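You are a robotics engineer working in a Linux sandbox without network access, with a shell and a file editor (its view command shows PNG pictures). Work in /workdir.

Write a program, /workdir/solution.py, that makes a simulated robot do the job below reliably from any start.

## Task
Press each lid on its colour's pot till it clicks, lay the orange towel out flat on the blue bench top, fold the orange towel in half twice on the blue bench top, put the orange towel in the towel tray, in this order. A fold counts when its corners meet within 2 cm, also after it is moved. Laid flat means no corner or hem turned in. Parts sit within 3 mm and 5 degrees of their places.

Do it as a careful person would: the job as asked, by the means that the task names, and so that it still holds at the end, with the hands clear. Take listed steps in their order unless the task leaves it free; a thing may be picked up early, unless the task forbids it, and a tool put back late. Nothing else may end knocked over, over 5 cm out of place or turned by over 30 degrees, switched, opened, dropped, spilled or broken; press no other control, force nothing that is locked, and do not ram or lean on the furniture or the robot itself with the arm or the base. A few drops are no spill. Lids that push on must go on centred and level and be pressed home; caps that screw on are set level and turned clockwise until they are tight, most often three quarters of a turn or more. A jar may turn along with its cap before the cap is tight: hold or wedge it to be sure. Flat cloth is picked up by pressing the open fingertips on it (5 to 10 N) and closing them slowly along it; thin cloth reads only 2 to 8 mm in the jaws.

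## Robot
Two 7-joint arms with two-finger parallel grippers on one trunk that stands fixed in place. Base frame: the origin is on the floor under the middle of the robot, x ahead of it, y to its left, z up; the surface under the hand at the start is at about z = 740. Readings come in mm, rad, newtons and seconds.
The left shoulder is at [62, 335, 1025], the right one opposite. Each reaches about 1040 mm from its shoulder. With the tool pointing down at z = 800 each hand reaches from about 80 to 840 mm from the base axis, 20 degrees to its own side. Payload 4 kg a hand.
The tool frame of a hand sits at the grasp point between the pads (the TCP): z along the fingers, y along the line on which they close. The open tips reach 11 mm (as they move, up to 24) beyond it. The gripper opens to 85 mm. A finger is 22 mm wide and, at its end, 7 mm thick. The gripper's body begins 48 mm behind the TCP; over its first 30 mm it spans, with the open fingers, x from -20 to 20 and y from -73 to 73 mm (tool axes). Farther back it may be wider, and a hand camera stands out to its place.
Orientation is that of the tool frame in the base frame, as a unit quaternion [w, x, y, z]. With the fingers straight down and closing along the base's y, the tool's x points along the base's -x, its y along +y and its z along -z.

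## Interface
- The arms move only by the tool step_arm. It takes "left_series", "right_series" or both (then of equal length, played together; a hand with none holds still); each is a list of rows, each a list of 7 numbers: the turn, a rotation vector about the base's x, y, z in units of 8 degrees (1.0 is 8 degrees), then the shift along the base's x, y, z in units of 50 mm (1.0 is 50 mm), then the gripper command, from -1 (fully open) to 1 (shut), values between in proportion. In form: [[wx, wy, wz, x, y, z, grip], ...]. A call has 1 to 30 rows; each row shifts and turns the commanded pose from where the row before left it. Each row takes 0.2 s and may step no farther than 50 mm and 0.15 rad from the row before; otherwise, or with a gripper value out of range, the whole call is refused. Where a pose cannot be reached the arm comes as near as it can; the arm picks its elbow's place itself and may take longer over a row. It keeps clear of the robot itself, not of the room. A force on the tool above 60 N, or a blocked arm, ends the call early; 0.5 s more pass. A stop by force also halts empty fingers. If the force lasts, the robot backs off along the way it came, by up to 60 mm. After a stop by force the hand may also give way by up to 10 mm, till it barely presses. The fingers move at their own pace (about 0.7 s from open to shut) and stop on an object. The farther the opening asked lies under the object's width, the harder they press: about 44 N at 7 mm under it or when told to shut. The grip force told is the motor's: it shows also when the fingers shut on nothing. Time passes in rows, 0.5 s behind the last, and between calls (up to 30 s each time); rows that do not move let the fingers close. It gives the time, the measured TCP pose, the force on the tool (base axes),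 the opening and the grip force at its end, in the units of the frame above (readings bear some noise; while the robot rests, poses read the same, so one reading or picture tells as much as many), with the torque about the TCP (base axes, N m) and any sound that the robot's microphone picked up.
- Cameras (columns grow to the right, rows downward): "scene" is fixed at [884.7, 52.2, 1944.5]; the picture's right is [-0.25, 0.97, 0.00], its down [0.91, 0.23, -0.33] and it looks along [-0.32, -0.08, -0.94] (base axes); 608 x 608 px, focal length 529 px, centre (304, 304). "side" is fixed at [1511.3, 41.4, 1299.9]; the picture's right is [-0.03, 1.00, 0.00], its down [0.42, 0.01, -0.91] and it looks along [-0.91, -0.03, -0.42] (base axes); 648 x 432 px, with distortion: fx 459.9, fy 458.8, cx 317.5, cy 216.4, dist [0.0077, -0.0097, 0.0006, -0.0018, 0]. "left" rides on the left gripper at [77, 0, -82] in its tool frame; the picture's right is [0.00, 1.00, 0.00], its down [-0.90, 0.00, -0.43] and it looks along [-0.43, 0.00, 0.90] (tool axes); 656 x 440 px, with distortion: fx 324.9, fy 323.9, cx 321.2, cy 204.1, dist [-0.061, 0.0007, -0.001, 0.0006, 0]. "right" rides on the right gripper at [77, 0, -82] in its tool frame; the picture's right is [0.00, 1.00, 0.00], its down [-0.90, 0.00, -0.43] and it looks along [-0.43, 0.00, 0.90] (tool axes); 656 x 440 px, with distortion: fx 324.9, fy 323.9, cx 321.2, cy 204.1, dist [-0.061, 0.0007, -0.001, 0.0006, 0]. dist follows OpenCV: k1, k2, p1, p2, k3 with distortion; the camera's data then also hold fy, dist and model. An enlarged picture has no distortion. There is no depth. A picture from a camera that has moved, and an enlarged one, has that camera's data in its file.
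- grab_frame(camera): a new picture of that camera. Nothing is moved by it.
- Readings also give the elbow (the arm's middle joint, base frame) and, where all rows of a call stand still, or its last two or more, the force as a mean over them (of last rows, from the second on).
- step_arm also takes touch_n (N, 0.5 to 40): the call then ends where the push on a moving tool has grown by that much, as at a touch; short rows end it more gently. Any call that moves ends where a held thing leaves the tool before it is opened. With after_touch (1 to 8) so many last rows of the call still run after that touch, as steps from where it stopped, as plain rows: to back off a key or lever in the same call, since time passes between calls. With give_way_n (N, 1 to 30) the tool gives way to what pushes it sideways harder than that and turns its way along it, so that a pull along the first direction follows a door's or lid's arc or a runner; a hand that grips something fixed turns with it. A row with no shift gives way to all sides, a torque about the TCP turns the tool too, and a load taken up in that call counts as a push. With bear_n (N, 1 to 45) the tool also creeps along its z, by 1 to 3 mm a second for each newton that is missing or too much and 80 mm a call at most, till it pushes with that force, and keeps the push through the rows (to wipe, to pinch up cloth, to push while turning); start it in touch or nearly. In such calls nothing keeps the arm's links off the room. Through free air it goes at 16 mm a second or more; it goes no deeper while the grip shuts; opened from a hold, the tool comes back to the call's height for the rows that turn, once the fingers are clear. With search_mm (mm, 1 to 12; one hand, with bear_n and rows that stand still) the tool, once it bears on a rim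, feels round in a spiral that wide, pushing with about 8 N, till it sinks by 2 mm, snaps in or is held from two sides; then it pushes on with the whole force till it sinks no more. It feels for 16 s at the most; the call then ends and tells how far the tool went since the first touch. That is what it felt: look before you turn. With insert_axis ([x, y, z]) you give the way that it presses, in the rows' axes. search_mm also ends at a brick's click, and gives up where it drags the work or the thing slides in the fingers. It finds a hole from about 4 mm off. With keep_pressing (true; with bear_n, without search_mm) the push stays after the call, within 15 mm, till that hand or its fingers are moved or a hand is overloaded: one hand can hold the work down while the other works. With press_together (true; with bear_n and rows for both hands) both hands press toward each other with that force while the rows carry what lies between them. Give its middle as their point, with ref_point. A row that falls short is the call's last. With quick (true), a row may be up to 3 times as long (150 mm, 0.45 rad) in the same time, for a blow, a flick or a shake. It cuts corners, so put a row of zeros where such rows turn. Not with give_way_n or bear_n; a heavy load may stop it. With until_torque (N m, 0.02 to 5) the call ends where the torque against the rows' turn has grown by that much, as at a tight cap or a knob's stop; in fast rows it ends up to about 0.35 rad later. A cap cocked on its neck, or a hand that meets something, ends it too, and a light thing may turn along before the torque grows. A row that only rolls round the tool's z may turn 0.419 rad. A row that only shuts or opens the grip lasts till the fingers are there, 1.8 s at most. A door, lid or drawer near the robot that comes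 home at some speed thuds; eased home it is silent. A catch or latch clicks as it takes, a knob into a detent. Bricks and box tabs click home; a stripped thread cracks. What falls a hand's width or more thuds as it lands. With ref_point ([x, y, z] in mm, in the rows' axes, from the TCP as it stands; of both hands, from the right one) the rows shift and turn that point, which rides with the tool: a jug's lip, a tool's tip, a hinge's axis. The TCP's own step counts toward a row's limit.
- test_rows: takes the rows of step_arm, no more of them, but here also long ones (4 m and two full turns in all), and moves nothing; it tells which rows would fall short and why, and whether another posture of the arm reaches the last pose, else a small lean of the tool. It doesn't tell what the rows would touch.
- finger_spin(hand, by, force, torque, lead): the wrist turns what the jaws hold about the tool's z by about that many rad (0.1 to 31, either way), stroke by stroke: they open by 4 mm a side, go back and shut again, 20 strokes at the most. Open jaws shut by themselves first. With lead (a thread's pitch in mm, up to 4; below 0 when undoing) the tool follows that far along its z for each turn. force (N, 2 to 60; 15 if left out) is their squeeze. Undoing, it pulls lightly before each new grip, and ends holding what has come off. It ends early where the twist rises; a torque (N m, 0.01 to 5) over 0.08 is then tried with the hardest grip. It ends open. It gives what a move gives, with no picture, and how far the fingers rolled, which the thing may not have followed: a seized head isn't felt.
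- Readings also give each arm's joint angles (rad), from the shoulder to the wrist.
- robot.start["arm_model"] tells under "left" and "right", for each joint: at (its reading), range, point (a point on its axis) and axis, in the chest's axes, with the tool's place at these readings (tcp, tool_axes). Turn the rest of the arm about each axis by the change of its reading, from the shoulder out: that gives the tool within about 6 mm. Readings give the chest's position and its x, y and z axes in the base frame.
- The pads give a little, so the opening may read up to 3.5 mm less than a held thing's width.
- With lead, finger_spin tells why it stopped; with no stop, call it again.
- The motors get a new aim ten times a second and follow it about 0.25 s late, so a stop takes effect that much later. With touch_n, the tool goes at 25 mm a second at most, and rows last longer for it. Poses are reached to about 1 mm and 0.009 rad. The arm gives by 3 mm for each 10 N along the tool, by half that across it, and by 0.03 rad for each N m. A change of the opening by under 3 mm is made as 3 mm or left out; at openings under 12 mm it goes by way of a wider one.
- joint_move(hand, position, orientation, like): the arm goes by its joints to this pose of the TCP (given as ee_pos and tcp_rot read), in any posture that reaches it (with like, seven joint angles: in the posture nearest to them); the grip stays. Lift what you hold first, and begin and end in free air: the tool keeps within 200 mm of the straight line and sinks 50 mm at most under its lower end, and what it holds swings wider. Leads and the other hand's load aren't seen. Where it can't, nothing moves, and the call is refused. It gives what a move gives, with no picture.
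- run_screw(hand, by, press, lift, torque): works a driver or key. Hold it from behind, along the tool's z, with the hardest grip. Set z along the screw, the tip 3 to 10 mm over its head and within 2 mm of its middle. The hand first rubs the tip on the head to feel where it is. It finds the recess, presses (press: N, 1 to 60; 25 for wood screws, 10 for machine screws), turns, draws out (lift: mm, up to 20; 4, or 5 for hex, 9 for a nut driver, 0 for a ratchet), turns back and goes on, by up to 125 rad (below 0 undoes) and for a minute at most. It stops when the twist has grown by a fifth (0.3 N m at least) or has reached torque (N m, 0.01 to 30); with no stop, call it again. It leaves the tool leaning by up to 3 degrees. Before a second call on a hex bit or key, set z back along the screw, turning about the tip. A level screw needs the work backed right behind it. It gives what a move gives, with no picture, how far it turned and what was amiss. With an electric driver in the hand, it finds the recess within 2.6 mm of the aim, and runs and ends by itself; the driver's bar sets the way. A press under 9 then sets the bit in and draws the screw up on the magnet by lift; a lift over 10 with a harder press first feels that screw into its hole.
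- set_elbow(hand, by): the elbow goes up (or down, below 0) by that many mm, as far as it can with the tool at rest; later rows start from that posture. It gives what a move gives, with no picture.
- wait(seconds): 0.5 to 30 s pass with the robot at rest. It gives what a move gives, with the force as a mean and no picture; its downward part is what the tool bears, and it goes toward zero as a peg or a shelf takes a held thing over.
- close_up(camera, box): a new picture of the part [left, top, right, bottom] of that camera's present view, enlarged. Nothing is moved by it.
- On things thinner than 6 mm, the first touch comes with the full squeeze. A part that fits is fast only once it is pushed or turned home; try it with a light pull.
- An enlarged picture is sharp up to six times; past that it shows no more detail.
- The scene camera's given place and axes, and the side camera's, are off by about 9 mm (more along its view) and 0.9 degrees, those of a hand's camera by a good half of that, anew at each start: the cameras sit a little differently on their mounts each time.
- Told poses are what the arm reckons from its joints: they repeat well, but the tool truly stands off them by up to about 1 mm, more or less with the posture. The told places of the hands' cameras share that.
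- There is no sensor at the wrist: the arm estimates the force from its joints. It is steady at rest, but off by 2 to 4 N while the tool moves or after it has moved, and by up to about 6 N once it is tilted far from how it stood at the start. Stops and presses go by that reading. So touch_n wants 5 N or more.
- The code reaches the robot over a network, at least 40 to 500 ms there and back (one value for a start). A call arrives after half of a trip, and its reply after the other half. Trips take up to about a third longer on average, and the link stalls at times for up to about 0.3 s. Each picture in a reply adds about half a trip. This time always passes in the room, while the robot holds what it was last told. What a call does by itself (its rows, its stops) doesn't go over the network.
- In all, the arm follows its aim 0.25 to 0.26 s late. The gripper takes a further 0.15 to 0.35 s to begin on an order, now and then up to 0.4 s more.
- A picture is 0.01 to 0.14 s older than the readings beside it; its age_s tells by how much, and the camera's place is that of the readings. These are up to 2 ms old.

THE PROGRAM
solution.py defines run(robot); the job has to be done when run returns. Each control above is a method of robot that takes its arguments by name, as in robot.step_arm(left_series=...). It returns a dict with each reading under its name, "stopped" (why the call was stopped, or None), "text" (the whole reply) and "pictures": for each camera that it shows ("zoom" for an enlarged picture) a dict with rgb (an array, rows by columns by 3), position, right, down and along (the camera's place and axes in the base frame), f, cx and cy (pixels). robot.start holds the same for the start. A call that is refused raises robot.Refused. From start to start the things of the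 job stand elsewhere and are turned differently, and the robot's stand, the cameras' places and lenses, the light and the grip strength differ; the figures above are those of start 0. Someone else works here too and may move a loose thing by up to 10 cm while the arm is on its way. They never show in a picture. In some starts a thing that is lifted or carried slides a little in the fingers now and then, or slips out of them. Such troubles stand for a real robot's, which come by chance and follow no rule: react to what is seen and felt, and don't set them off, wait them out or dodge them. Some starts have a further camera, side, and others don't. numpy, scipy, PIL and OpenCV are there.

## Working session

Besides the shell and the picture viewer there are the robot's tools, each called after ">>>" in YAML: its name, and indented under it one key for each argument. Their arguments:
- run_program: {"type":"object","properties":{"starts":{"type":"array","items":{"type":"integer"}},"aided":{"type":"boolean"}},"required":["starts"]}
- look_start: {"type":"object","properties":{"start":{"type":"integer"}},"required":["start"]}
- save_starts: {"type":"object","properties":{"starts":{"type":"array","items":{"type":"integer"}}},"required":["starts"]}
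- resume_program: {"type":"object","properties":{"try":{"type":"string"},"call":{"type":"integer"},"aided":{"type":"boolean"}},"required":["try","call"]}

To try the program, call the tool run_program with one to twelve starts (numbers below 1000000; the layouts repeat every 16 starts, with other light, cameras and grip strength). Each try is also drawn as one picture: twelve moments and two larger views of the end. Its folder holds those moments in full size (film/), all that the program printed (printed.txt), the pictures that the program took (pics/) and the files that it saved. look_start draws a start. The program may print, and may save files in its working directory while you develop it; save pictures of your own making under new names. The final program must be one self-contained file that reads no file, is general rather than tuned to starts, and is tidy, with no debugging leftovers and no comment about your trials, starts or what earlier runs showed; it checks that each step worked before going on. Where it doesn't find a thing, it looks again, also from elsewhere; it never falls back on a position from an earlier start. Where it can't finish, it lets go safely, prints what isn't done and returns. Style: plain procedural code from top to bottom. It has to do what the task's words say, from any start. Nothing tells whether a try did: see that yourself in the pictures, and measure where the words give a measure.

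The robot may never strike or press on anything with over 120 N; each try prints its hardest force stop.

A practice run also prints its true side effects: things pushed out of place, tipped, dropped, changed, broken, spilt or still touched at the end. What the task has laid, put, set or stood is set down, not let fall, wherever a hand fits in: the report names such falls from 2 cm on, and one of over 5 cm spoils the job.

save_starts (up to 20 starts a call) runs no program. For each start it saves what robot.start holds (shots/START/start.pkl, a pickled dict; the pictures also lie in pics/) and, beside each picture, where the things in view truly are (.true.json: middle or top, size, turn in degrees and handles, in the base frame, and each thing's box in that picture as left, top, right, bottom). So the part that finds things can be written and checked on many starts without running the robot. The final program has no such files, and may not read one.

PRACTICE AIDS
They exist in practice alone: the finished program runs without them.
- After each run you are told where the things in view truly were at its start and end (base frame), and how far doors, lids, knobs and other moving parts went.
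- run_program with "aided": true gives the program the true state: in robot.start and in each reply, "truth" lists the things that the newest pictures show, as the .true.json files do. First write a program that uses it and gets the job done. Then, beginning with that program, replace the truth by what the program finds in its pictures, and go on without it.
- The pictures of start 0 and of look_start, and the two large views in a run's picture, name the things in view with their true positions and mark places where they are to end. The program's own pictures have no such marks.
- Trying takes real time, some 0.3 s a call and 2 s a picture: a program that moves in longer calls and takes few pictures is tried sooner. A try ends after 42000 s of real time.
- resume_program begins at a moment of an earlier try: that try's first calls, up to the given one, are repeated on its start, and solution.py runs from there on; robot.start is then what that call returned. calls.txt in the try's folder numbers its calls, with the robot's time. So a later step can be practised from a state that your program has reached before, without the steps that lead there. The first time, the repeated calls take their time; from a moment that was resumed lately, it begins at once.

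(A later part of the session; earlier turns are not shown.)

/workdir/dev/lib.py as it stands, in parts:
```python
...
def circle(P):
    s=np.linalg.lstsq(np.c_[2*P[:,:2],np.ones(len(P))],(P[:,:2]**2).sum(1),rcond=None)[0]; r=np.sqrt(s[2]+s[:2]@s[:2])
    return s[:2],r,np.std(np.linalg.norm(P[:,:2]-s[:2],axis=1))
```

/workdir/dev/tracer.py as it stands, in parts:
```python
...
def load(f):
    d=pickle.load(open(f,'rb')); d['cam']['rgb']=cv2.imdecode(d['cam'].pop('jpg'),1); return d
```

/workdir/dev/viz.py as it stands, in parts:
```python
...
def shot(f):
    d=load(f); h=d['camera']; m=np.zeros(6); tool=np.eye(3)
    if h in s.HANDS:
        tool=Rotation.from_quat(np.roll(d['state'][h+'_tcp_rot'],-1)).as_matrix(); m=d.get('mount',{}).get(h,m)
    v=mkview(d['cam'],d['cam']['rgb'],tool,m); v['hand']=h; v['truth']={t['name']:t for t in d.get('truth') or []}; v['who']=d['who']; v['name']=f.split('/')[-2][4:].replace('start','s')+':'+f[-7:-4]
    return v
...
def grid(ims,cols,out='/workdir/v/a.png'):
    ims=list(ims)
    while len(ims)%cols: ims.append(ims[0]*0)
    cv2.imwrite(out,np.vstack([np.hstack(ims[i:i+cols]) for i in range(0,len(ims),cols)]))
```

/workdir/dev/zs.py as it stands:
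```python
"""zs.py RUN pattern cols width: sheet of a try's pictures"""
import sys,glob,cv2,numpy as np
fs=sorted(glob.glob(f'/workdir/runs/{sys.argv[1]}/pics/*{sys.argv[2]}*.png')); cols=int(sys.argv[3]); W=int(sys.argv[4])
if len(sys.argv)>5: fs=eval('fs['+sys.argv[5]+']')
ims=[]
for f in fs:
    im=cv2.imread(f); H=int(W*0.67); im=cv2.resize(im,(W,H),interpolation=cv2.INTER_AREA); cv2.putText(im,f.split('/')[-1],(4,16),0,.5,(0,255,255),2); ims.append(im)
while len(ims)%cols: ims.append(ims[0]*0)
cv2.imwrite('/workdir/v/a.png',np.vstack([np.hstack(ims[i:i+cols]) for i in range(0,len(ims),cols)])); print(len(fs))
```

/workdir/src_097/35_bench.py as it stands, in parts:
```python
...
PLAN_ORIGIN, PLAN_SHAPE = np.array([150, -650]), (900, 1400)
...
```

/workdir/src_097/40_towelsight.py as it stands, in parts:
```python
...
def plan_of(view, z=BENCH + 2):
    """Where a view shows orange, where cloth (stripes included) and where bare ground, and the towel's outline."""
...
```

```bash
cd /workdir && ls runs | tail -30 && ls dev && cat dev/exp42.py dev/common.py dev/two.sh && cat dev/story.py
```

```text
097_start136
097_start137
097_start138
097_start139
097_start140
097_start141
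097_start142
097_start143
098_start140
099_start140
100_start140
101_start140
102_start140
103_start140
104_start140
105_start140
106_start140
107_start140
108_start144
108_start145
108_start146
108_start147
108_start148
108_start149
108_start150
108_start151
108_start152
108_start153
108_start154
108_start155
70_twohandB.txt
__pycache__
brief.py
calib.pkl
calib.py
calib2.py
centrestat.py
common.py
crop.py
depthstat.py
dry.py
dry2.py
ed.py
exp1.py
exp10.py
exp11.py
exp12.py
exp13.py
exp14.py
exp15.py
exp16.py
exp17.py
exp18.py
exp19.py
exp2.py
exp20.py
exp21.py
exp22.py
exp23.py
exp24.py
exp25.py
exp26.py
exp27.py
exp28.py
exp29.py
exp3.py
exp30.py
exp31.py
exp32.py
exp33.py
exp34.py
exp35.py
exp36.py
exp37.py
exp38.py
exp39.py
exp4.py
exp40.py
exp41.py
exp42.py
exp5.py
exp6.py
exp7.py
exp8.py
exp9.py
expA.py
expB.py
fold1stat.py
fold2stat.py
grips.py
jaws.py
latch.py
layouts.py
laystat.py
lg.py
lib.py
lidstat.py
mounts.pkl
ov.py
pinches.py
pk.py
prof.py
pstat.py
reach.py
reach2.py
scenetest.py
shapetest.py
sheet.py
shots.py
show.py
story.py
stripes.pkl
stripestat.py
tracer.py
transferstat.py
traytest.py
tri.py
tri2.py
two.sh
viz.py
who.py
zoom.py
zs.py
import os
f3=lambda v:'('+' '.join(f'{x:3.0f}' for x in v)+')'
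def lg(tag,h='right'):
    o=own()-[0,0,740]; T,B,t,b=state['ids']; p=fingertips(h)-[0,0,740]
    note('LG',tag,'tip',f3(p),'t',f3(o[t]),'T-t',f3(o[T]-o[t]),'B-t',f3(o[B]-o[t]),'b-t',f3(o[b]-o[t]),'most',round(max(length(p-q) for p in o for q in o)),'top',truth('orange towel')['top_z']-740)
def report(tag):
    if tag in ('station','released','after press','eased','laid'): lg(tag)
def name_corners():
    o=own(); R=np.argsort(o[:,1])[:2]; L=np.argsort(o[:,1])[2:]
    T,B=R[np.argsort(o[R,0])]; t=[i for i in L if {i,T} in ({0,1},{2,3})][0]; b=[i for i in L if i!=t][0]
    state['ids']=(T,B,t,b)
def zm():
    o=own().mean(0); side_zoom([o[0]+70,o[1]+50,760],46)
_carry=carry
def carry(*legs,step=40.):
    if step!=14: return _carry(*legs,step=step)
    for leg in legs: _carry(leg,step=step); lg('drag','left'); zm()
neatly_folded=lambda *a:True
def run(robot):
    dev_start(robot,True); state['half width']=240; cams(robot); name_corners()
    plan=overview(430,own().mean(0)[:2]+[100,0])
    try:
        plan=fold_again(plan); lg('folded'); zm(); put_in_tray(plan); note('DONE')
    except Lost: note('LOST',__import__('traceback').format_exc().split('File')[-2:])
    lg('end'); zm()
def truth(name):
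    for t in state['reply'].get('truth',[]):
        if t['name']==name: return t
def own(): return np.array(truth('orange towel')['own_corners'])
def dev_zone():
    import os,json,glob
    n=int(os.getcwd().split('start')[-1]); state['n']=n; T={}
    for f in sorted(glob.glob(f'/workdir/shots/{n%16}/pics/*.true.json')):
        d=json.load(open(f)); T.update({t['name']:t for t in (d if isinstance(d,list) else d['things'])})
    b=T['blue bench top']['top']; t=T['tray']; a=np.radians(t['yaw'])
    edge=t['top'][1]-120*abs(np.sin(a))-150*abs(np.cos(a))
    state['near']=b[0]-359; state['middle']=(edge+b[1]-270)/2; state['T']=T; state['rack']=(np.array([state['near']+199,b[1]-300]),heading(0),np.array([152,30]))
    state['tray']=(np.array(t['top'][:2]),heading(wrap(t['yaw']+90,180)),np.array([150,120])); state['twist']={h:180 for h in HANDS}; state['deadline']=1e9
def dev_start(robot,resume=False):
    import pickle
    robot = Trace(robot); globals()['note'] = robot.note
    if resume:
        state.update(robot=robot,reply=robot.start,told='')
        for h in HANDS:
            aim[h]=pose((0,0),0,bearing(h,reading(h,'ee_pos'))+180,0 if thickness(h)<12 else thickness(h)); adopt_measured_pose(h)
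    else: take_over(robot)
    dev_zone(); M=pickle.load(open('/workdir/dev/mounts.pkl','rb'))
    if state['n'] in M: mount.update(M[state['n']])
    elif not resume: survey()
def rel(tag,mid=None,line=None):
    if mid is None: mid,_,line=held_line()
    o=own(); a=heading(line); note('REL',tag,[(round((p[:2]-mid)@a),round((p[:2]-mid)@left_of(a)),round(p[2]-740)) for p in o],'most',round(max(length(p-q) for p in o for q in o)),'flat',round(max(length((p-q)[:2]) for p in o for q in o)),'top',truth('orange towel')['top_z'],[(thickness(h),float(reading(h,'grasp_force')),float(reading(h,'ft_force')[2])) for h in HANDS])
def pics():
    for h in HANDS: state['robot'].grab_frame(camera=h)
    side_view()
def slant_pose(hand,target,distance,extra,turn=0):
    out=bearing(hand,target)+turn; at=pose((0,0),0,out+180,OPEN,(23+extra)*heading(out))
    at[:3]=target-tool_axes(at)@(CAMERA_PLACE+distance*SIGHT_LINE); return at
def zoom(hand,target,half=55):
    v=snap(hand); c=to_pixels(v,target)[0]; c=np.clip(c,[half*1.5,half],[655-half*1.5,439-half])
    state['robot'].close_up(camera=hand,box=[int(c[0]-half*1.5),int(c[1]-half),int(c[0]+half*1.5),int(c[1]+half)])
def moved(tag,o0):
    note('MOVED',tag,np.round(own()-o0).astype(int).tolist(),'top',truth('orange towel')['top_z'],[(thickness(h),float(reading(h,'grasp_force'))) for h in HANDS],np.round(fingertips('right'),1))
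def side_zoom(target,half=45):
    if 'side' not in state['cams']: return
    p=state['cams']['side']; d=np.array(target)-p['position']; z=d@np.array(p['along'])
    c=np.array([p['cx']+p['f']*(d@np.array(p['right']))/z,p['cy']+p['f']*(d@np.array(p['down']))/z])
    state['robot'].close_up(camera='side',box=[int(c[0]-half*1.5),int(c[1]-half),int(c[0]+half*1.5),int(c[1]+half)])
def cams(robot):
    state['cams']={}
    for c in ('side','scene'):
        try: state['cams'][c]=state['robot'].grab_frame(camera=c)['pictures'][c]
        except state['robot'].Refused: pass
#!/bin/bash
# two.sh RUN...: logs and a sheet of the zooms of these runs
cd /workdir; date; rm -f v/p_*.png
for r in "$@"; do d=$(basename runs/${r}_start*); echo $d; grep "## " runs/$d/trace.txt | cut -c1-215; tail -3 runs/$d/printed.txt; python3 dev/zs.py $d zoom ${COLS:-5} ${WID:-384} && cp v/a.png v/p_$r.png; done
python3 -c "
import cv2,glob,numpy as np
cv2.imwrite('/workdir/v/a.png',np.vstack([cv2.imread(f) for f in sorted(glob.glob('/workdir/v/p_*.png'))]))"
"""story.py RUNGLOB: the towel part of a trace, short"""
import sys,glob,re,numpy as np
for run in sorted(glob.glob('/workdir/runs/'+sys.argv[1])):
    print('==',run[14:]); t=0; n=0; on=False; tw=None; pre=None; ex=''; head=''
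    for l in open(run+'/trace.txt'):
        l=l.rstrip(); m=re.search(r' t=([\d.]+)',l)
        if m: t=float(m[1])
        if re.match(r'\d+ ',l): n=int(l.split()[0]); head=l.split()[2]
        if l.startswith('     towel'): tw=np.array(eval(l[11:l.index('open')]))
        if l.startswith('## tray'): on=True
        if not on and 'all' not in sys.argv: continue
        c=lambda x:re.sub(r'array|np.float64|\s+(?=[\s\],])|\.(?=[,\] ])|(?<=\[) +','',x)
        if l.startswith('## examine'):
            f=re.findall(r'\]\), array\(\[([^\]]*)\]',l); ex=round(max(map(float,f[0].split(','))),1) if f else None
        elif l.startswith('## pinched'):
            p=np.array(re.search(r'\[([^\]]*)\]',l)[1].split(),float); d=np.linalg.norm(tw[:,:2]-p,axis=1) if tw is not None else [0]
            w=l.split(' w ')[1].split(); print(f'   {n} t{t:.0f} pinch {l.split()[2][0]} c{np.argmin(d)}@{min(d):.0f} flaw {ex} w {w[0]} lean {w[4]} tw {w[6]}'); ex=''
        elif l.startswith('## LOST'): print(n,f't{t:.0f} LOST',re.findall(r'in (\w+)',l))
        elif l.startswith('## peaks'): print('  ',n,'peaks',re.findall(r'\), ([\d.]+), (?:np.float64\()?(-?[\d.]+)\)?, (\d+)\)',l)[:3])
        elif l.startswith('## taut'): print('  ',l[3:].split('[')[0])
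        elif l.startswith('## REPORT'):
            if 'overview' in l or 'smoothed' in l: o=eval(l[l.index('[['):]); print('  ',n,l[10:l.index('[[')],[q[2] for q in o])
        elif l.startswith('## shape'):
            x=c(l[9:]); sz=re.findall(r'\[([^\]]*)\]',x)
            if float(sz[-1].split()[0])<60 and float(x.split()[-1])<7 and x!=pre: print('      shape',x)
            pre=x
        elif l.startswith('## undist'):
            if np.min(eval(l[15:].replace('None','0')))<.97: print('  ',n,c(l[3:]))
        elif l.startswith(('## ACTION','## STAGE','## strip','## tray','## keeper','## strokes','REF')): print(n,f't{t:.0f}',c(l[3:])[:110])
        elif '!!' in l and 'changed by as much' not in l and 'pushes with' not in l: print('  ',n,head[:40],l.strip()[3:130])
```

```bash
cd /workdir && cat dev/fold2stat.py dev/transferstat.py dev/shots.py dev/tracer.py; cat dev/lib.py | head -60; ls runs/108_start144 runs/108_start144/pics | head -30
```

```text
"""per second fold: where the held pair's corners are (top T, bottom B) from the right fingertips, and the final stack"""
import sys,glob,re,numpy as np
def calls(run):
    out=[]; tw=None; P={}
    for l in open(run+'/trace.txt'):
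        if re.match(r'\d+ ',l): out.append(dict(n=int(l.split()[0]),head=l.split()[2],notes=[],tw=tw,P=dict(P)))
        elif l.startswith('     towel'): tw=np.array(eval(l[11:l.index('open')]),float)-[0,0,740]; out[-1]['tw']=tw
        elif l.startswith(('     l ','     r ')):
            P[l[5]]=(np.array(eval(l[7:l.index(']')+1]))-[0,0,740],float(re.search(r'w=([\d.]+)',l)[1])); out[-1]['P']=dict(P)
        elif l.startswith('## ') and out: out[-1]['notes'].append(l[3:].strip())
    return out
f=lambda v:'('+' '.join(f'{x:3.0f}' for x in v)+')'
if __name__=='__main__':
  for run in sorted(glob.glob('/workdir/runs/'+sys.argv[1])):
    C=calls(run); top=None
    for i,c in enumerate(C):
        if any(n=='STAGE flat' for n in c['notes']): top=set(np.argsort(c['tw'][:,0])[:2])
        if any(n=='STAGE fold1' for n in c['notes']):
            o=c['tw']; R=set(np.argsort(o[:,1])[:2]); T=(R&top).pop(); B=(R-top).pop(); t=(top-R).pop(); b=({0,1,2,3}-R-top).pop()
            line=f"{run[-3:]}@{c['n']} B-T {f(o[B]-o[T])} b-t {f(o[b]-o[t])}"; done=False
            for d in C[i+1:]:
                N=' '.join(d['notes']); o=d['tw']
                if 'LOST' in N: break
                if 'REPORT eased' in N or 'REPORT hanging' in N: p,w=d['P']['r']; line+=f"\n   {d['n']} {'eased' if 'eased' in N else 'hang '} w {w} T {f(o[T]-p)} B {f(o[B]-p)}"+(f" b-t {f(o[b]-o[t])}" if 'hang' in N else '')
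                if 'REPORT station' in N: p,w=d['P']['r']; last=f"\n   {d['n']} down  w {w} T {f(o[T]-p)} B {f(o[B]-p)} b {f(o[b]-p)} t {f(o[t]-p)}"
                if 'STAGE fold2' in N: line+=last+f"\n   {d['n']} end         T {f(o[T]-p)} B {f(o[B]-p)} b {f(o[b]-p)} t {f(o[t]-p)} MOST {max(np.linalg.norm(u-v) for u in o for v in o):.0f}"; done=True; break
            if done: print(line)
import sys,glob,re,numpy as np
sys.path.insert(0,'/workdir/dev')
from fold2stat import calls,f
def most(o): return max(np.linalg.norm(u-v) for u in o for v in o)
for g in sys.argv[1:]:
 for run in sorted(glob.glob('/workdir/runs/'+g)):
    C=calls(run); top=None
    for i,c in enumerate(C):
        N=c['notes']
        if 'STAGE flat' in N: top=set(np.argsort(c['tw'][:,0])[:2])
        if 'STAGE fold1' in N:
            o=c['tw']; R=set(np.argsort(o[:,1])[:2]); T=(R&top).pop(); B=(R-top).pop(); t=(top-R).pop(); b=({0,1,2,3}-R-top).pop()
        if 'STAGE fold2' in N:
            out=[]
            def show(tag,d,ang):
                o=d['tw']; a=np.radians(ang); M=np.array([[np.cos(a),np.sin(a),0],[-np.sin(a),np.cos(a),0],[0,0,1]])
                out.append(f"   {d['n']} {tag:7s} ang {ang:4.0f} T-t {f(M@(o[T]-o[t]))} B-t {f(M@(o[B]-o[t]))} b-t {f(M@(o[b]-o[t]))} zt {o[t][2]:.0f} most {most(o):.0f} w {d['P']['l'][1]}")
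            ang=0
            for d in C[i:]:
                S=' '.join(d['notes']); sh=[n for n in d['notes'] if n.startswith('shape')]
                if sh: ang=float(re.findall(r'-?\d+\.?\d*',sh[0])[2]); show('shape',d,ang); out[-1]+=' '+sh[0][6:]
                elif 'REPORT eased' in S: show('eased',d,ang)
                elif 'REPORT laid' in S: show('laid',d,0)
                if 'LOST' in S or 'STAGE tray' in S: break
            if len(out)>1: print(run[-12:]); print('\n'.join(out))
"""shots.py cols width RUN:n[,n...] ..."""
import sys; sys.path.insert(0,'/workdir/dev')
from viz import *
import glob
cols=int(sys.argv[1]); W=int(sys.argv[2]); ims=[]
for item in sys.argv[3:]:
    run,ns=item.split(':'); run=sorted(glob.glob('/workdir/runs/*'+run))[-1]
    for n in ns.split(','):
        im=np.ascontiguousarray(load(f'{run}/shot_{int(n):03d}.pkl')['cam']['rgb'][...,::-1])
        im=cv2.resize(im,(W,int(W*.67)),interpolation=cv2.INTER_AREA); cv2.putText(im,run.split('start')[-1]+':'+n,(4,16),0,.5,(0,255,255),2); ims.append(im)
grid(ims,cols)
"""Development wrapper: writes each call, its reply and the truth to trace.txt; keeps pictures with their state."""
import numpy as np, time, pickle, sys, builtins, cv2
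class Trace:
    def __init__(s,robot):
        s.r=robot; s.start=robot.start; s.Refused=robot.Refused; s.f=open('trace.txt','w',buffering=1); s.n=0; s.t0=time.time(); s.state=robot.start
    def note(s,*a): s.f.write('## '+' '.join(map(str,a))+'\n')
    def __getattr__(s,name):
        def call(**kw):
            try: r=getattr(s.r,name)(**kw)
            except s.Refused as e:
                s.f.write(f'REFUSED {name} {e}\n'); raise
            s.n+=1
            opts={k:(len(v) if k.endswith('series') else v) for k,v in kw.items() if k not in('like','orientation')}
            fr=sys._getframe(1); who=[]
            while fr and fr.f_code.co_name!='run' and len(who)<4: who.append(fr.f_code.co_name); fr=fr.f_back
            line=f"{s.n} {name[:4]} {'<'.join(w for w in who if w not in('move','<genexpr>'))} {' '.join(f'{k[:5]}={v}' for k,v in opts.items())}"
            if 'time' in r:
                s.state=r
                line+=f" t={r['time']} real={time.time()-s.t0:.0f}"
                for h in('left','right'):
                    if h+'_series' in kw or kw.get('hand')==h: line+=f"\n     {h[0]} {r[h+'_ee_pos']} F={r[h+'_ft_force']} w={r[h+'_gripper_width']} g={r[h+'_grasp_force']} q={np.round(r[h+'_joint angles'],1).tolist()}"
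                ex=[l for l in r['text'].split('\n') if not l.startswith(('time','left_','right_','chest')) and 'joints allow' not in l and not l.startswith('stops so far')]
                if ex: line+='\n     !! '+' | '.join(ex)
                for t in r.get('truth',[]):
                    if t['name']=='orange towel':
                        x=f"\n     towel {np.round(t['own_corners']).astype(int).tolist()} open={t['lies_open']} top={t['top_z']}"
                        if x!=getattr(s,'__dict__').get('lt'): line+=x; s.lt=x
                    elif 'lid' in t['name']:
                        x=(t['centre'],t['tilt'])
                        if x!=s.__dict__.get(t['name']): line+=f"\n     {t['name']} {x}"; s.__dict__[t['name']]=x
            elif name=='test_rows': line+=' '+r['text']
            for c,p in r['pictures'].items():
                q={k:v for k,v in p.items() if k!='rgb'}; q['jpg']=cv2.imencode('.png',p['rgb'])[1]
                pickle.dump(dict(mount=dict(sys._getframe(1).f_globals.get('mount',{})),cam=q,camera=kw.get('camera'),who=who,truth=r.get('truth'),state={k:v for k,v in s.state.items() if k not in('pictures','text')}),open(f'shot_{s.n:03d}.pkl','wb'))
            s.f.write(line+'\n')
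            return r
        return call
def load(f):
    d=pickle.load(open(f,'rb')); d['cam']['rgb']=cv2.imdecode(d['cam'].pop('jpg'),1); return d
import numpy as np, cv2, time
from scipy.spatial.transform import Rotation as Rot, Slerp

HANDS=('left','right')
SHOULDER={'left':np.array([62.,335,1025]),'right':np.array([62.,-335,1025])}
DOWN=np.diag([-1.,1,-1])
class S: pass
def init(robot):
    S.robot=robot; S.last=robot.start
    S.pos={};S.rot={};S.grip={}
    for h in HANDS:
        sync(h); w=S.last[h+'_gripper_width']
        S.grip[h]=0.0 if w<10 else w
    S.t0=time.time()
def quat(q): return Rot.from_quat([q[1],q[2],q[3],q[0]]).as_matrix()
def sync(h):
    S.pos[h]=np.array(S.last[h+'_ee_pos'],float); S.rot[h]=quat(S.last[h+'_tcp_rot'])
def rz(d): return Rot.from_euler('z',d,degrees=True).as_matrix()
def rv(axis,d):
    a=np.array(axis,float); return Rot.from_rotvec(a/np.linalg.norm(a)*np.radians(d)).as_matrix()
def down(yaw): return rz(yaw)@DOWN
def gcmd(w): return float(np.clip(1-2*w/85,-1,1))
def rep(tag=''):
    r=S.last
    print(f"[{tag}] t={r['time']} real={time.time()-S.t0:.0f} stop={r['stopped']}", *[f"\n   {h[0]} p={r[h+'_ee_pos']} cmd={np.round(S.pos[h],1).tolist()} F={r[h+'_ft_force']} w={r[h+'_gripper_width']} gf={r[h+'_grasp_force']} q={r[h+'_joint angles']}" for h in HANDS])
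    extra=[l for l in r['text'].split('\n') if not any(l.startswith(p) for p in('time','left_','right_','chest')) and 'joints allow' not in l]
    if extra: print('   ',extra)
def towel(r=None):
    for t in (r or S.last).get('truth',[]):
        if t['name']=='orange towel': return t
def play(tracks,**kw):
    """tracks: hand -> list of (pos, rot, width)"""
    n=max(len(t) for t in tracks.values())
    for i in range(0,n,30):
        args={}
        for h,t in tracks.items():
            t=list(t)+[t[-1]]*(n-len(t))
            rows=[];p,R=S.pos[h],S.rot[h]
            for q,Q,w in t[i:i+30]:
                rows.append([*(np.degrees(Rot.from_matrix(Q@R.T).as_rotvec())/8),*((np.array(q)-p)/50),gcmd(w)])
                p,R=np.array(q,float),Q
            S.pos[h],S.rot[h],S.grip[h]=p,R,w
            args[h+'_series']=[[float(v) for v in r] for r in rows]
        S.last=S.robot.step_arm(**args,**kw)
        if S.last['stopped'] or kw.get('bear_n') or kw.get('touch_n'):
            for h in tracks: sync(h)
        if S.last['stopped']: break
        if 'out of reach' in S.last['text']:
            for h in tracks: sync(h)
            break
    return S.last
def line(p0,R0,w0,p1,R1,w1,n):
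    d=Rot.from_matrix(R1@R0.T).as_rotvec()
    return [(p0+(np.array(p1)-p0)*k/n,Rot.from_rotvec(d*k/n).as_matrix()@R0,w0+(w1-w0)*k/n) for k in range(1,n+1)]
def legs(ways,step=45,turn=8):
    """ways: list of dict hand->(pos,rot,width); None keeps"""
    hs={h for w in ways for h in w if h in HANDS}
    cur={h:(S.pos[h],S.rot[h],S.grip[h]) for h in hs}; tr={h:[] for h in hs}
    for w in ways:
        nx={h:tuple(c if v is None else v for c,v in zip(cur[h],w.get(h,(None,)*3))) for h in hs}
runs/108_start144:
calls.txt
film
film.png
pics
printed.txt
shot_005.pkl
shot_008.pkl
shot_011.pkl
shot_014.pkl
shot_017.pkl
shot_020.pkl
shot_023.pkl
shot_026.pkl
shot_031.pkl
shot_034.pkl
shot_037.pkl
shot_040.pkl
shot_043.pkl
shot_047.pkl
shot_050.pkl
shot_053.pkl
shot_058.pkl
shot_073.pkl
shot_076.pkl
shot_081.pkl
shot_096.pkl
shot_099.pkl
shot_102.pkl
shot_107.pkl
```

```bash
cd /workdir && python3 dev/fold2stat.py '108*'; python3 dev/transferstat.py '108*'; nproc; free -g
```

```text
144@245 B-T (  4   0  -3) b-t (  2  -1  -5)
   257 eased w 7.1 T (-12  -0 -15) B (-10   0 -21)
   263 hang  w 5.3 T ( -3  -1 -17) B (  1  -2 -22) b-t (  6  -3  -3)
   273 down  w 5.3 T ( -6  -3 -15) B ( -3  -2 -21) b ( -1 -36 -31) t ( -5 -28 -34)
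   282 end         T (-13 -37 -31) B ( -7 -38 -32) b ( -7 -42 -34) t (-13 -33 -34) MOST 11
145@282 B-T (  1  -1  -1) b-t (  3  -3  -1)
   294 eased w 5.3 T (-12   1 -19) B (-10   1 -25)
   300 hang  w 5.3 T ( -6  -1 -21) B ( -2  -2 -26) b-t (  7   1  -2)
   310 down  w 5.3 T ( -8  -2 -21) B ( -4  -2 -27) b ( -9 -38 -31) t (-15 -30 -35)
   319 end         T (-12 -35 -32) B ( -9 -34 -33) b ( -8 -42 -35) t (-14 -34 -35) MOST 10
146@291 B-T ( -6  -9 -15) b-t ( -1  -4  -3)
   302 eased w 2.9 T (-10   0   6) B (-12   2 -24)
   308 hang  w 2.9 T ( -6   2   4) B ( -4   0 -27) b-t ( -2 -11   1)
   318 down  w 2.9 T ( -5   1   5) B ( -6  -0 -26) b ( -9 -35 -26) t (-11 -33 -34)
   327 end         T (  3 -10  -5) B ( -7 -12 -30) b ( -9 -36 -30) t (-11 -33 -34) MOST 40
149@247 B-T (  6   2  -2) b-t (  4   0  -1)
   259 eased w 4.0 T (-13   2 -20) B ( -8   3 -25)
   265 hang  w 4.0 T ( -4  -1 -23) B (  2  -2 -26) b-t (  0  -2   1)
   275 down  w 4.0 T ( -8  -1 -21) B ( -3  -1 -25) b ( -8 -35 -28) t (-11 -24 -32)
   284 end         T ( -6 -32 -27) B ( -2 -31 -29) b ( -8 -36 -30) t (-11 -26 -33) MOST 11
150@332 B-T (  2  -2  -1) b-t (  5   2  -1)
   343 eased w 6.4 T ( -9  -2  -9) B (-10   0 -24)
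   349 hang  w 6.0 T ( -6  -2 -12) B (148 -116 -230) b-t (160 -36 -19)
   359 down  w 5.6 T ( -7  -2 -10) B (232 -55 -23) b (173 -65 -33) t (-10 -39 -34)
   368 end         T (-12 -31 -33) B (233 -54 -23) b (174 -65 -32) t (-10 -42 -34) MOST 246
151@301 B-T (  3  -3  -1) b-t (  2   1  -1)
   312 eased w 3.6 T (  2   0  -7) B ( -6   2 -23)
   318 hang  w 3.6 T (  5  -0  -6) B (  3  -2 -24) b-t ( 10  -5 -14)
   328 down  w 3.6 T (  4   0  -7) B ( -1  -2 -24) b ( -7 -33 -28) t ( -8 -13 -32)
   337 end         T ( -5 -24 -22) B (  1 -32 -31) b ( -8 -36 -32) t ( -9 -16 -33) MOST 20
152@324 B-T (  7  -1  -7) b-t (  6  -2  -1)
   336 eased w 7.2 T ( -9  -3  -8) B ( -5   1 -25)
   342 hang  w 7.2 T ( -4  -4 -10) B (204 -116 -237) b-t ( 89  12 -24)
   352 down  w 7.2 T ( -7  -4  -9) B (245 -42 -33) b ( 94 -104 -31) t ( -9 -35 -28)
   365 end         T ( -8 -31 -33) B (267 -40 -33) b (112 -102 -19) t ( 12 -49 -30) MOST 275
153@239 B-T (  2  -2  -1) b-t (  4   0  -1)
   251 eased w 4.3 T (-10   1 -19) B ( -8   1 -24)
   257 hang  w 4.3 T ( -0  -2 -22) B (  3  -2 -25) b-t ( -7  -4  -1)
   267 down  w 4.3 T ( -5  -3 -21) B ( -4  -3 -24) b ( -2 -40 -32) t (-10 -22 -34)
   276 end         T ( -6 -34 -32) B ( -7 -32 -32) b ( -4 -48 -34) t (-13 -31 -35) MOST 19
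154@249 B-T (  2  -3  -1) b-t (  2  -1  -1)
   261 eased w 4.8 T (-11   0 -19) B ( -9   0 -24)
   267 hang  w 4.8 T ( -2  -3 -22) B (  2  -4 -26) b-t (  1  -4  -1)
   277 down  w 4.8 T ( -6  -2 -21) B ( -4  -2 -26) b (-10 -36 -31) t (-14 -27 -34)
   286 end         T (-10 -34 -31) B ( -8 -31 -31) b (-10 -39 -34) t (-14 -30 -34) MOST 9
155@286 B-T (  8   7   0) b-t (  4   6   0)
   297 eased w 3.2 T (-12   1 -22) B (  1   2 -18)
   303 hang  w 3.2 T ( -2  -2 -25) B (  9  -3 -15) b-t (  5 -23 -24)
   313 down  w 3.2 T ( -8  -1 -25) B (  4  -0 -18) b (-11 -37 -34) t (-23  -1 -32)
   322 end         T (-10 -29 -32) B (  5 -23 -28) b (-11 -39 -34) t (-23  -3 -31) MOST 38
108_start144
   285 shape   ang    2 T-t ( -0  -4   3) B-t (  6  -5   2) b-t (  6  -9   0) zt 1 most 11 w 84.9 [453. -90.] 2 [210.3 143.8] [2.7 1.6] [2.2 1.  5.8 8.3] 3.6
   296 eased   ang    2 T-t ( -3  -2   4) B-t (  4  -2   2) b-t (  7  -9   0) zt 1 most 13 w 4.3
   301 laid    ang    0 T-t ( -6   6   7) B-t ( -1   4   2) b-t (  7  -6   1) zt 5 most 19 w 4.0
   305 shape   ang    0 T-t ( -5   6   7) B-t (  0   3   2) b-t (  7  -7   1) zt 5 most 19 w 85.2 [635. 330.] 0 [203.1 147.1] [27.2  4.3] [10.1  1.2 10.1  3.7] 3.3
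108_start145
   322 shape   ang   -1 T-t (  2  -1   3) B-t (  5   0   2) b-t (  6  -8   0) zt 1 most 10 w 85.2 [453.  25.] -1 [211.3 142.3] [5.3 4.9] [0.6 0.2 8.2 1.4] 3.8
   330 eased   ang   -1 T-t ( -0   1   3) B-t (  4   1   2) b-t (  7  -8   0) zt 1 most 12 w 4.0
   335 laid    ang    0 T-t (  0  10   6) B-t (  2   4   2) b-t (  6  -8   1) zt 5 most 20 w 4.7
   342 shape   ang  -15 T-t ( -2  10   6) B-t (  2   5   2) b-t (  8  -6   1) zt 5 most 19 w 85.2 [549. 460.] -15 [200.2 146.5] [16.6 13.3] [ 2.9  0.2 12.3 10.2] 2.2
108_start146
   330 shape   ang   -4 T-t ( 12  24  29) B-t (  3  21   4) b-t (  2  -3   4) zt 1 most 40 w 85.1 [467.  38.] -4 [215.9 146. ] [8.8 0.2] [2.5 0.6 5.  0.3] 1.2
   339 eased   ang   -4 T-t ( 12  24  30) B-t (  2  21   4) b-t (  2  -4   4) zt 1 most 40 w 3.2
   344 laid    ang    0 T-t (  9  26  22) B-t (  1   3   5) b-t (  4  -1   4) zt 5 most 35 w 3.2
   351 shape   ang   14 T-t ( 21  22  22) B-t (  7  -1   6) b-t (  4  -3   5) zt 5 most 37 w 85.1 [636. 487.] 14 [221.8 144.1] [ 5.3 15.2] [8.7 0.5 9.8 9.1] 2.8
108_start149
   287 shape   ang    1 T-t (  5  -6   6) B-t (  9  -5   4) b-t (  3 -10   3) zt 1 most 11 w 84.8 [465. -59.] 1 [208.5 145.6] [5.1 6.1] [1.6 0.6 3.  0.7] 1.7
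   296 eased   ang    1 T-t (  2  -5   6) B-t (  7  -6   5) b-t (  3 -11   3) zt 1 most 12 w 8.0
   301 laid    ang    0 T-t ( -3   6   8) B-t (  1  -1   6) b-t (  2  -5   2) zt 5 most 13 w 7.7
   308 shape   ang   15 T-t ( -1   7   8) B-t (  1  -1   6) b-t (  1  -5   2) zt 5 most 13 w 85.1 [502. 374.] 15 [210.4 141.6] [ 5.5 19.2] [7.8 2.1 3.9 2.4] 2.9
108_start151
   340 shape   ang   -2 T-t (  4  -8  11) B-t ( 11 -16   2) b-t (  2 -20   1) zt 2 most 20 w 85.1 [465. -24.] -2 [211.6 146.9] [13.3 10. ] [2.1 5.2 1.4 0.4] 1.3
   348 eased   ang   -2 T-t (  4  -6  16) B-t ( 12 -15   1) b-t (  3 -20   0) zt 2 most 21 w 3.3
   353 laid    ang    0 T-t ( 16  -2  13) B-t ( 13 -10   0) b-t ( 10 -15  -2) zt 10 most 21 w 2.6
   357 shape   ang    3 T-t ( 15  -3  12) B-t ( 12 -12   0) b-t (  9 -16  -2) zt 10 most 20 w 85.1 [633. 371.] 3 [214.2 146.6] [26.6 24.6] [ 1.2  1.1 13.4  1.4] 2.7
108_start154
   289 shape   ang   -3 T-t (  3  -4   3) B-t (  5  -1   3) b-t (  3  -9   0) zt 1 most 9 w 85.2 [503. -89.] -3 [208.  142.7] [13.7  1.2] [1.5 0.1 4.2 1.7] 1.3
   297 eased   ang   -3 T-t (  0  -2   4) B-t (  4  -1   3) b-t (  3  -9   0) zt 1 most 9 w 7.6
   302 laid    ang    0 T-t ( -2  10   6) B-t (  2   2   2) b-t (  4  -6   1) zt 5 most 18 w 7.2
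   309 shape   ang   -6 T-t ( -2  10   6) B-t (  2   2   2) b-t (  5  -6   1) zt 5 most 17 w 85.2 [669. 293.] -6 [212.8 145.4] [ 5.2 10.9] [7.5 4.5 7.8 1.3] 2.4
2
               total        used        free      shared  buff/cache   available
Mem:               3           0           3           0           0           3
Swap:              0           0           0
```

```bash
cd /workdir && python3 - <<'E'
import sys; sys.path.insert(0,'dev')
from tracer import load
import glob
for f in ['runs/108_start144/shot_305.pkl','runs/108_start144/shot_285.pkl']:
    d=load(f)
    for t in d['truth']:
        if 'towel' in t['name']: print(t)
E
cat dev/viz.py; cat dev/ed.py; cat runs/108_start149/printed.txt | tail; cat dev/shapetest.py
```

```text
{'name': 'orange towel', 'centre': [639.0, 331.0, 751.0], 'corners': [[752.0, 389.0, 749.0], [540.0, 408.0, 747.0], [538.0, 261.0, 745.0], [714.0, 262.0, 758.0]], 'top_z': 774.0, 'own_corners': [[538.0, 264.0, 747.0], [545.0, 254.0, 746.0], [538.0, 261.0, 745.0], [533.0, 267.0, 752.0]], 'lies_open': 0.24}
{'name': 'towel tray', 'centre': [636.0, 304.0, 757.0], 'size': [240.0, 300.0, 35.0], 'yaw': -97.0, 'tilt': 0, 'foot_top_z': [740.0, 775.0]}
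{'name': 'orange towel', 'centre': [455.0, -90.0, 745.0], 'corners': [[572.0, -150.0, 741.0], [564.0, -15.0, 756.0], [345.0, -21.0, 755.0], [355.0, -162.0, 744.0]], 'top_z': 759.0, 'own_corners': [[361.0, -163.0, 743.0], [361.0, -167.0, 741.0], [355.0, -158.0, 741.0], [355.0, -162.0, 744.0]], 'lies_open': 0.26}
{'name': 'towel tray', 'centre': [636.0, 304.0, 757.0], 'size': [240.0, 300.0, 35.0], 'yaw': -97.0, 'tilt': 0, 'foot_top_z': [740.0, 775.0]}
import sys,glob,json,os; sys.path.insert(0,'/workdir'); sys.path.insert(0,'/workdir/dev')
import numpy as np, cv2, importlib, pickle
import solution as s
from tracer import load
s.state.setdefault("near",200)
from scipy.spatial.transform import Rotation
def mkview(p,rgb,tool=np.eye(3),m=np.zeros(6)):
    sm=cv2.GaussianBlur(rgb,(0,0),.8).astype(np.float32)/255
    return dict(rgb=sm,hsv=cv2.cvtColor(sm,cv2.COLOR_RGB2HSV),tool=tool,place=np.array(p['position'])+tool@m[:3],axes=Rotation.from_rotvec(tool@m[3:]).as_matrix()@np.column_stack([p['right'],p['down'],p['along']]),
      lens=np.array([[p['f'],0,p['cx']],[0,p.get('fy',p['f']),p['cy']],[0,0,1]],float),distortion=np.array(p.get('dist',np.zeros(5)),float))
def shot(f):
    d=load(f); h=d['camera']; m=np.zeros(6); tool=np.eye(3)
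    if h in s.HANDS:
        tool=Rotation.from_quat(np.roll(d['state'][h+'_tcp_rot'],-1)).as_matrix(); m=d.get('mount',{}).get(h,m)
    v=mkview(d['cam'],d['cam']['rgb'],tool,m); v['hand']=h; v['truth']={t['name']:t for t in d.get('truth') or []}; v['who']=d['who']; v['name']=f.split('/')[-2][4:].replace('start','s')+':'+f[-7:-4]
    return v
def draw(v,size=600,plan=None,centre=None,span=None):
    plan=plan or s.plan_of(v); im=np.ascontiguousarray((plan['rgb'][...,::-1]*255).astype(np.uint8))
    P=lambda p:(int(round(p[1]-s.PLAN_ORIGIN[1])),int(round(p[0]-s.PLAN_ORIGIN[0])))
    for p in plan['outline']: im[P(p)[::-1]]=(255,0,0)
    for c in s.corners_of(plan):
        col=(0,255,0) if c['flaw']<1 else (0,0,255)
        cv2.line(im,P(c['tip']),P(c['tip']+45*c['hem']),col,2); cv2.line(im,P(c['tip']),P(c['tip']+45*c['side']),col,1)
        cv2.putText(im,f"{c['flaw']:.1f}/{np.argmax(c['flaws'])}",P(c['tip']-c['inward']*22+[0,-22]),0,.5,(0,0,0),2)
    t=v.get('truth',{}).get('orange towel')
    if t:
        for i,c in enumerate(t['own_corners']): cv2.circle(im,P(c),4,(255,0,255),-1 if c[2]<752 else 1)
    if centre is None:
        a=v['axes'][:,2]; centre=(v['place']+a*(742-v['place'][2])/a[2])[:2]
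    span=span or min(700,(v['place'][2]-740)*1.6)
    k=size/span; c=P(centre); im=cv2.warpAffine(im,np.array([[k,0,size/2-k*c[0]],[0,k,size/2-k*c[1]]]),(size,size))
    cv2.putText(im,v.get('name',''),(4,16),0,.5,(0,255,255),2)
    return im
def grid(ims,cols,out='/workdir/v/a.png'):
    ims=list(ims)
    while len(ims)%cols: ims.append(ims[0]*0)
    cv2.imwrite(out,np.vstack([np.hstack(ims[i:i+cols]) for i in range(0,len(ims),cols)]))
def sub(f,a,b):
    s=open('/workdir/src/'+f).read(); assert s.count(a)==1,(f,a,s.count(a)); open('/workdir/src/'+f,'w').write(s.replace(a,b))
Stopped, as hard stop. Not done: spreading and folding the towel and putting it in the tray
import sys; sys.path.insert(0,'/workdir/dev')
from viz import *
for f in sorted(glob.glob(f'/workdir/runs/{sys.argv[1]}/shot_*.pkl')):
    d=pickle.load(open(f,'rb'))
    if 'overview' not in d['who']: continue
    v=shot(f); p=s.plan_of(v)
    if len(p['outline'])==0: continue
    a=cv2.contourArea(p['outline'].astype(np.float32))/426/294
    t=v['truth'].get('orange towel')
    if a<float(sys.argv[2]) or not t: continue
    sh=s.shape_of(p); print(v['name'],round(a,2),t['lies_open'],*[np.round(sh[k],1) for k in('sizes','ends','gaps','stray')],[round(c[2]-740) for c in t['own_corners']],t['top_z'])
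```

```bash
cd /workdir && cat > dev/stack.py <<'E'
"""stack.py RUN:n ...: plan of the folded towel with true corners"""
import sys; sys.path.insert(0,'/workdir/dev')
from viz import *
ims=[]
for item in sys.argv[2:]:
    run,ns=item.split(':'); run=sorted(glob.glob('/workdir/runs/*'+run))[-1]
    for n in ns.split(','):
        v=shot(f'{run}/shot_{int(n):03d}.pkl'); t=v['truth']['orange towel']; o=np.array(t['own_corners'])
        plan=s.plan_of(v,o[:,2].min()+2); im=np.ascontiguousarray((plan['rgb'][...,::-1]*255).astype(np.uint8))
        c=np.array(t['centre'][:2]); size=400; k=size/290; P=lambda p:(p[1]-s.PLAN_ORIGIN[1],p[0]-s.PLAN_ORIGIN[0]); cc=P(c)
        im=cv2.warpAffine(im,np.array([[k,0,size/2-k*cc[0]],[0,k,size/2-k*cc[1]]]),(size,size),flags=cv2.INTER_CUBIC)
        Q=lambda p:(int(size/2+k*(p[1]-c[1])),int(size/2+k*(p[0]-c[0])))
        for p in o: cv2.circle(im,Q(p),2,(255,0,255),-1)
        cv2.putText(im,v['name']+' %d'%max(np.linalg.norm(a-b) for a in o for b in o),(4,size-8),0,.5,(0,255,255),2); ims.append(im)
grid(ims,int(sys.argv[1]))
E
python3 dev/stack.py 4 108_start144:285,305 108_start145:322,342 108_start146:330,351 108_start149:287,308 108_start151:340,357 108_start154:289,309 108_start153:279 108_start155:325
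```

```text
(no output)
```

View /workdir/v/a.png

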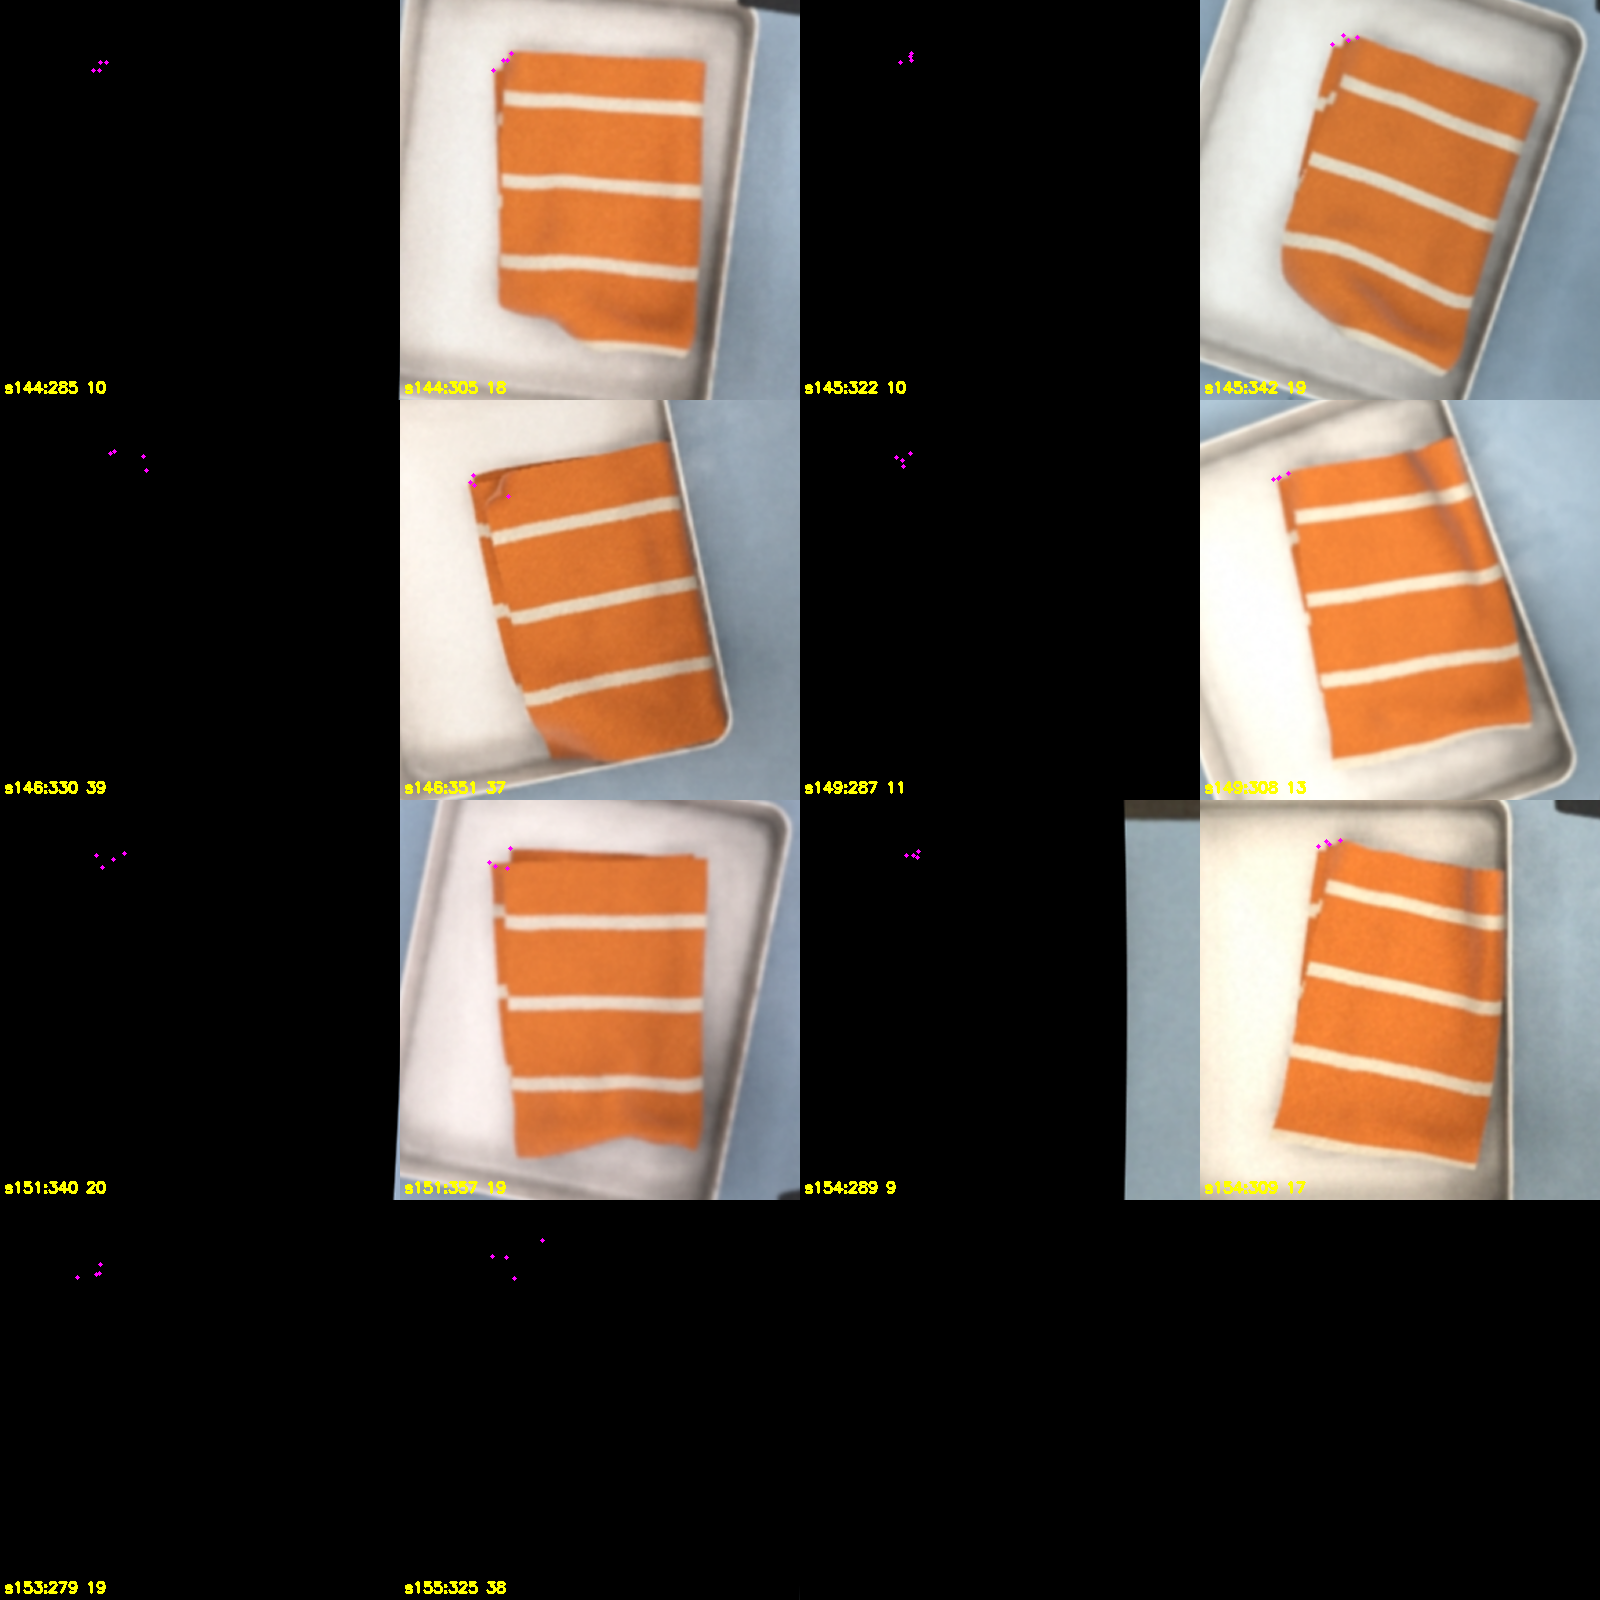

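```bash
cd /workdir && python3 dev/stack.py 4 108_start144:282 108_start145:319 108_start146:327 108_start149:284 108_start151:337 108_start154:286 108_start153:276 108_start155:322
```

```text
(no output)
```

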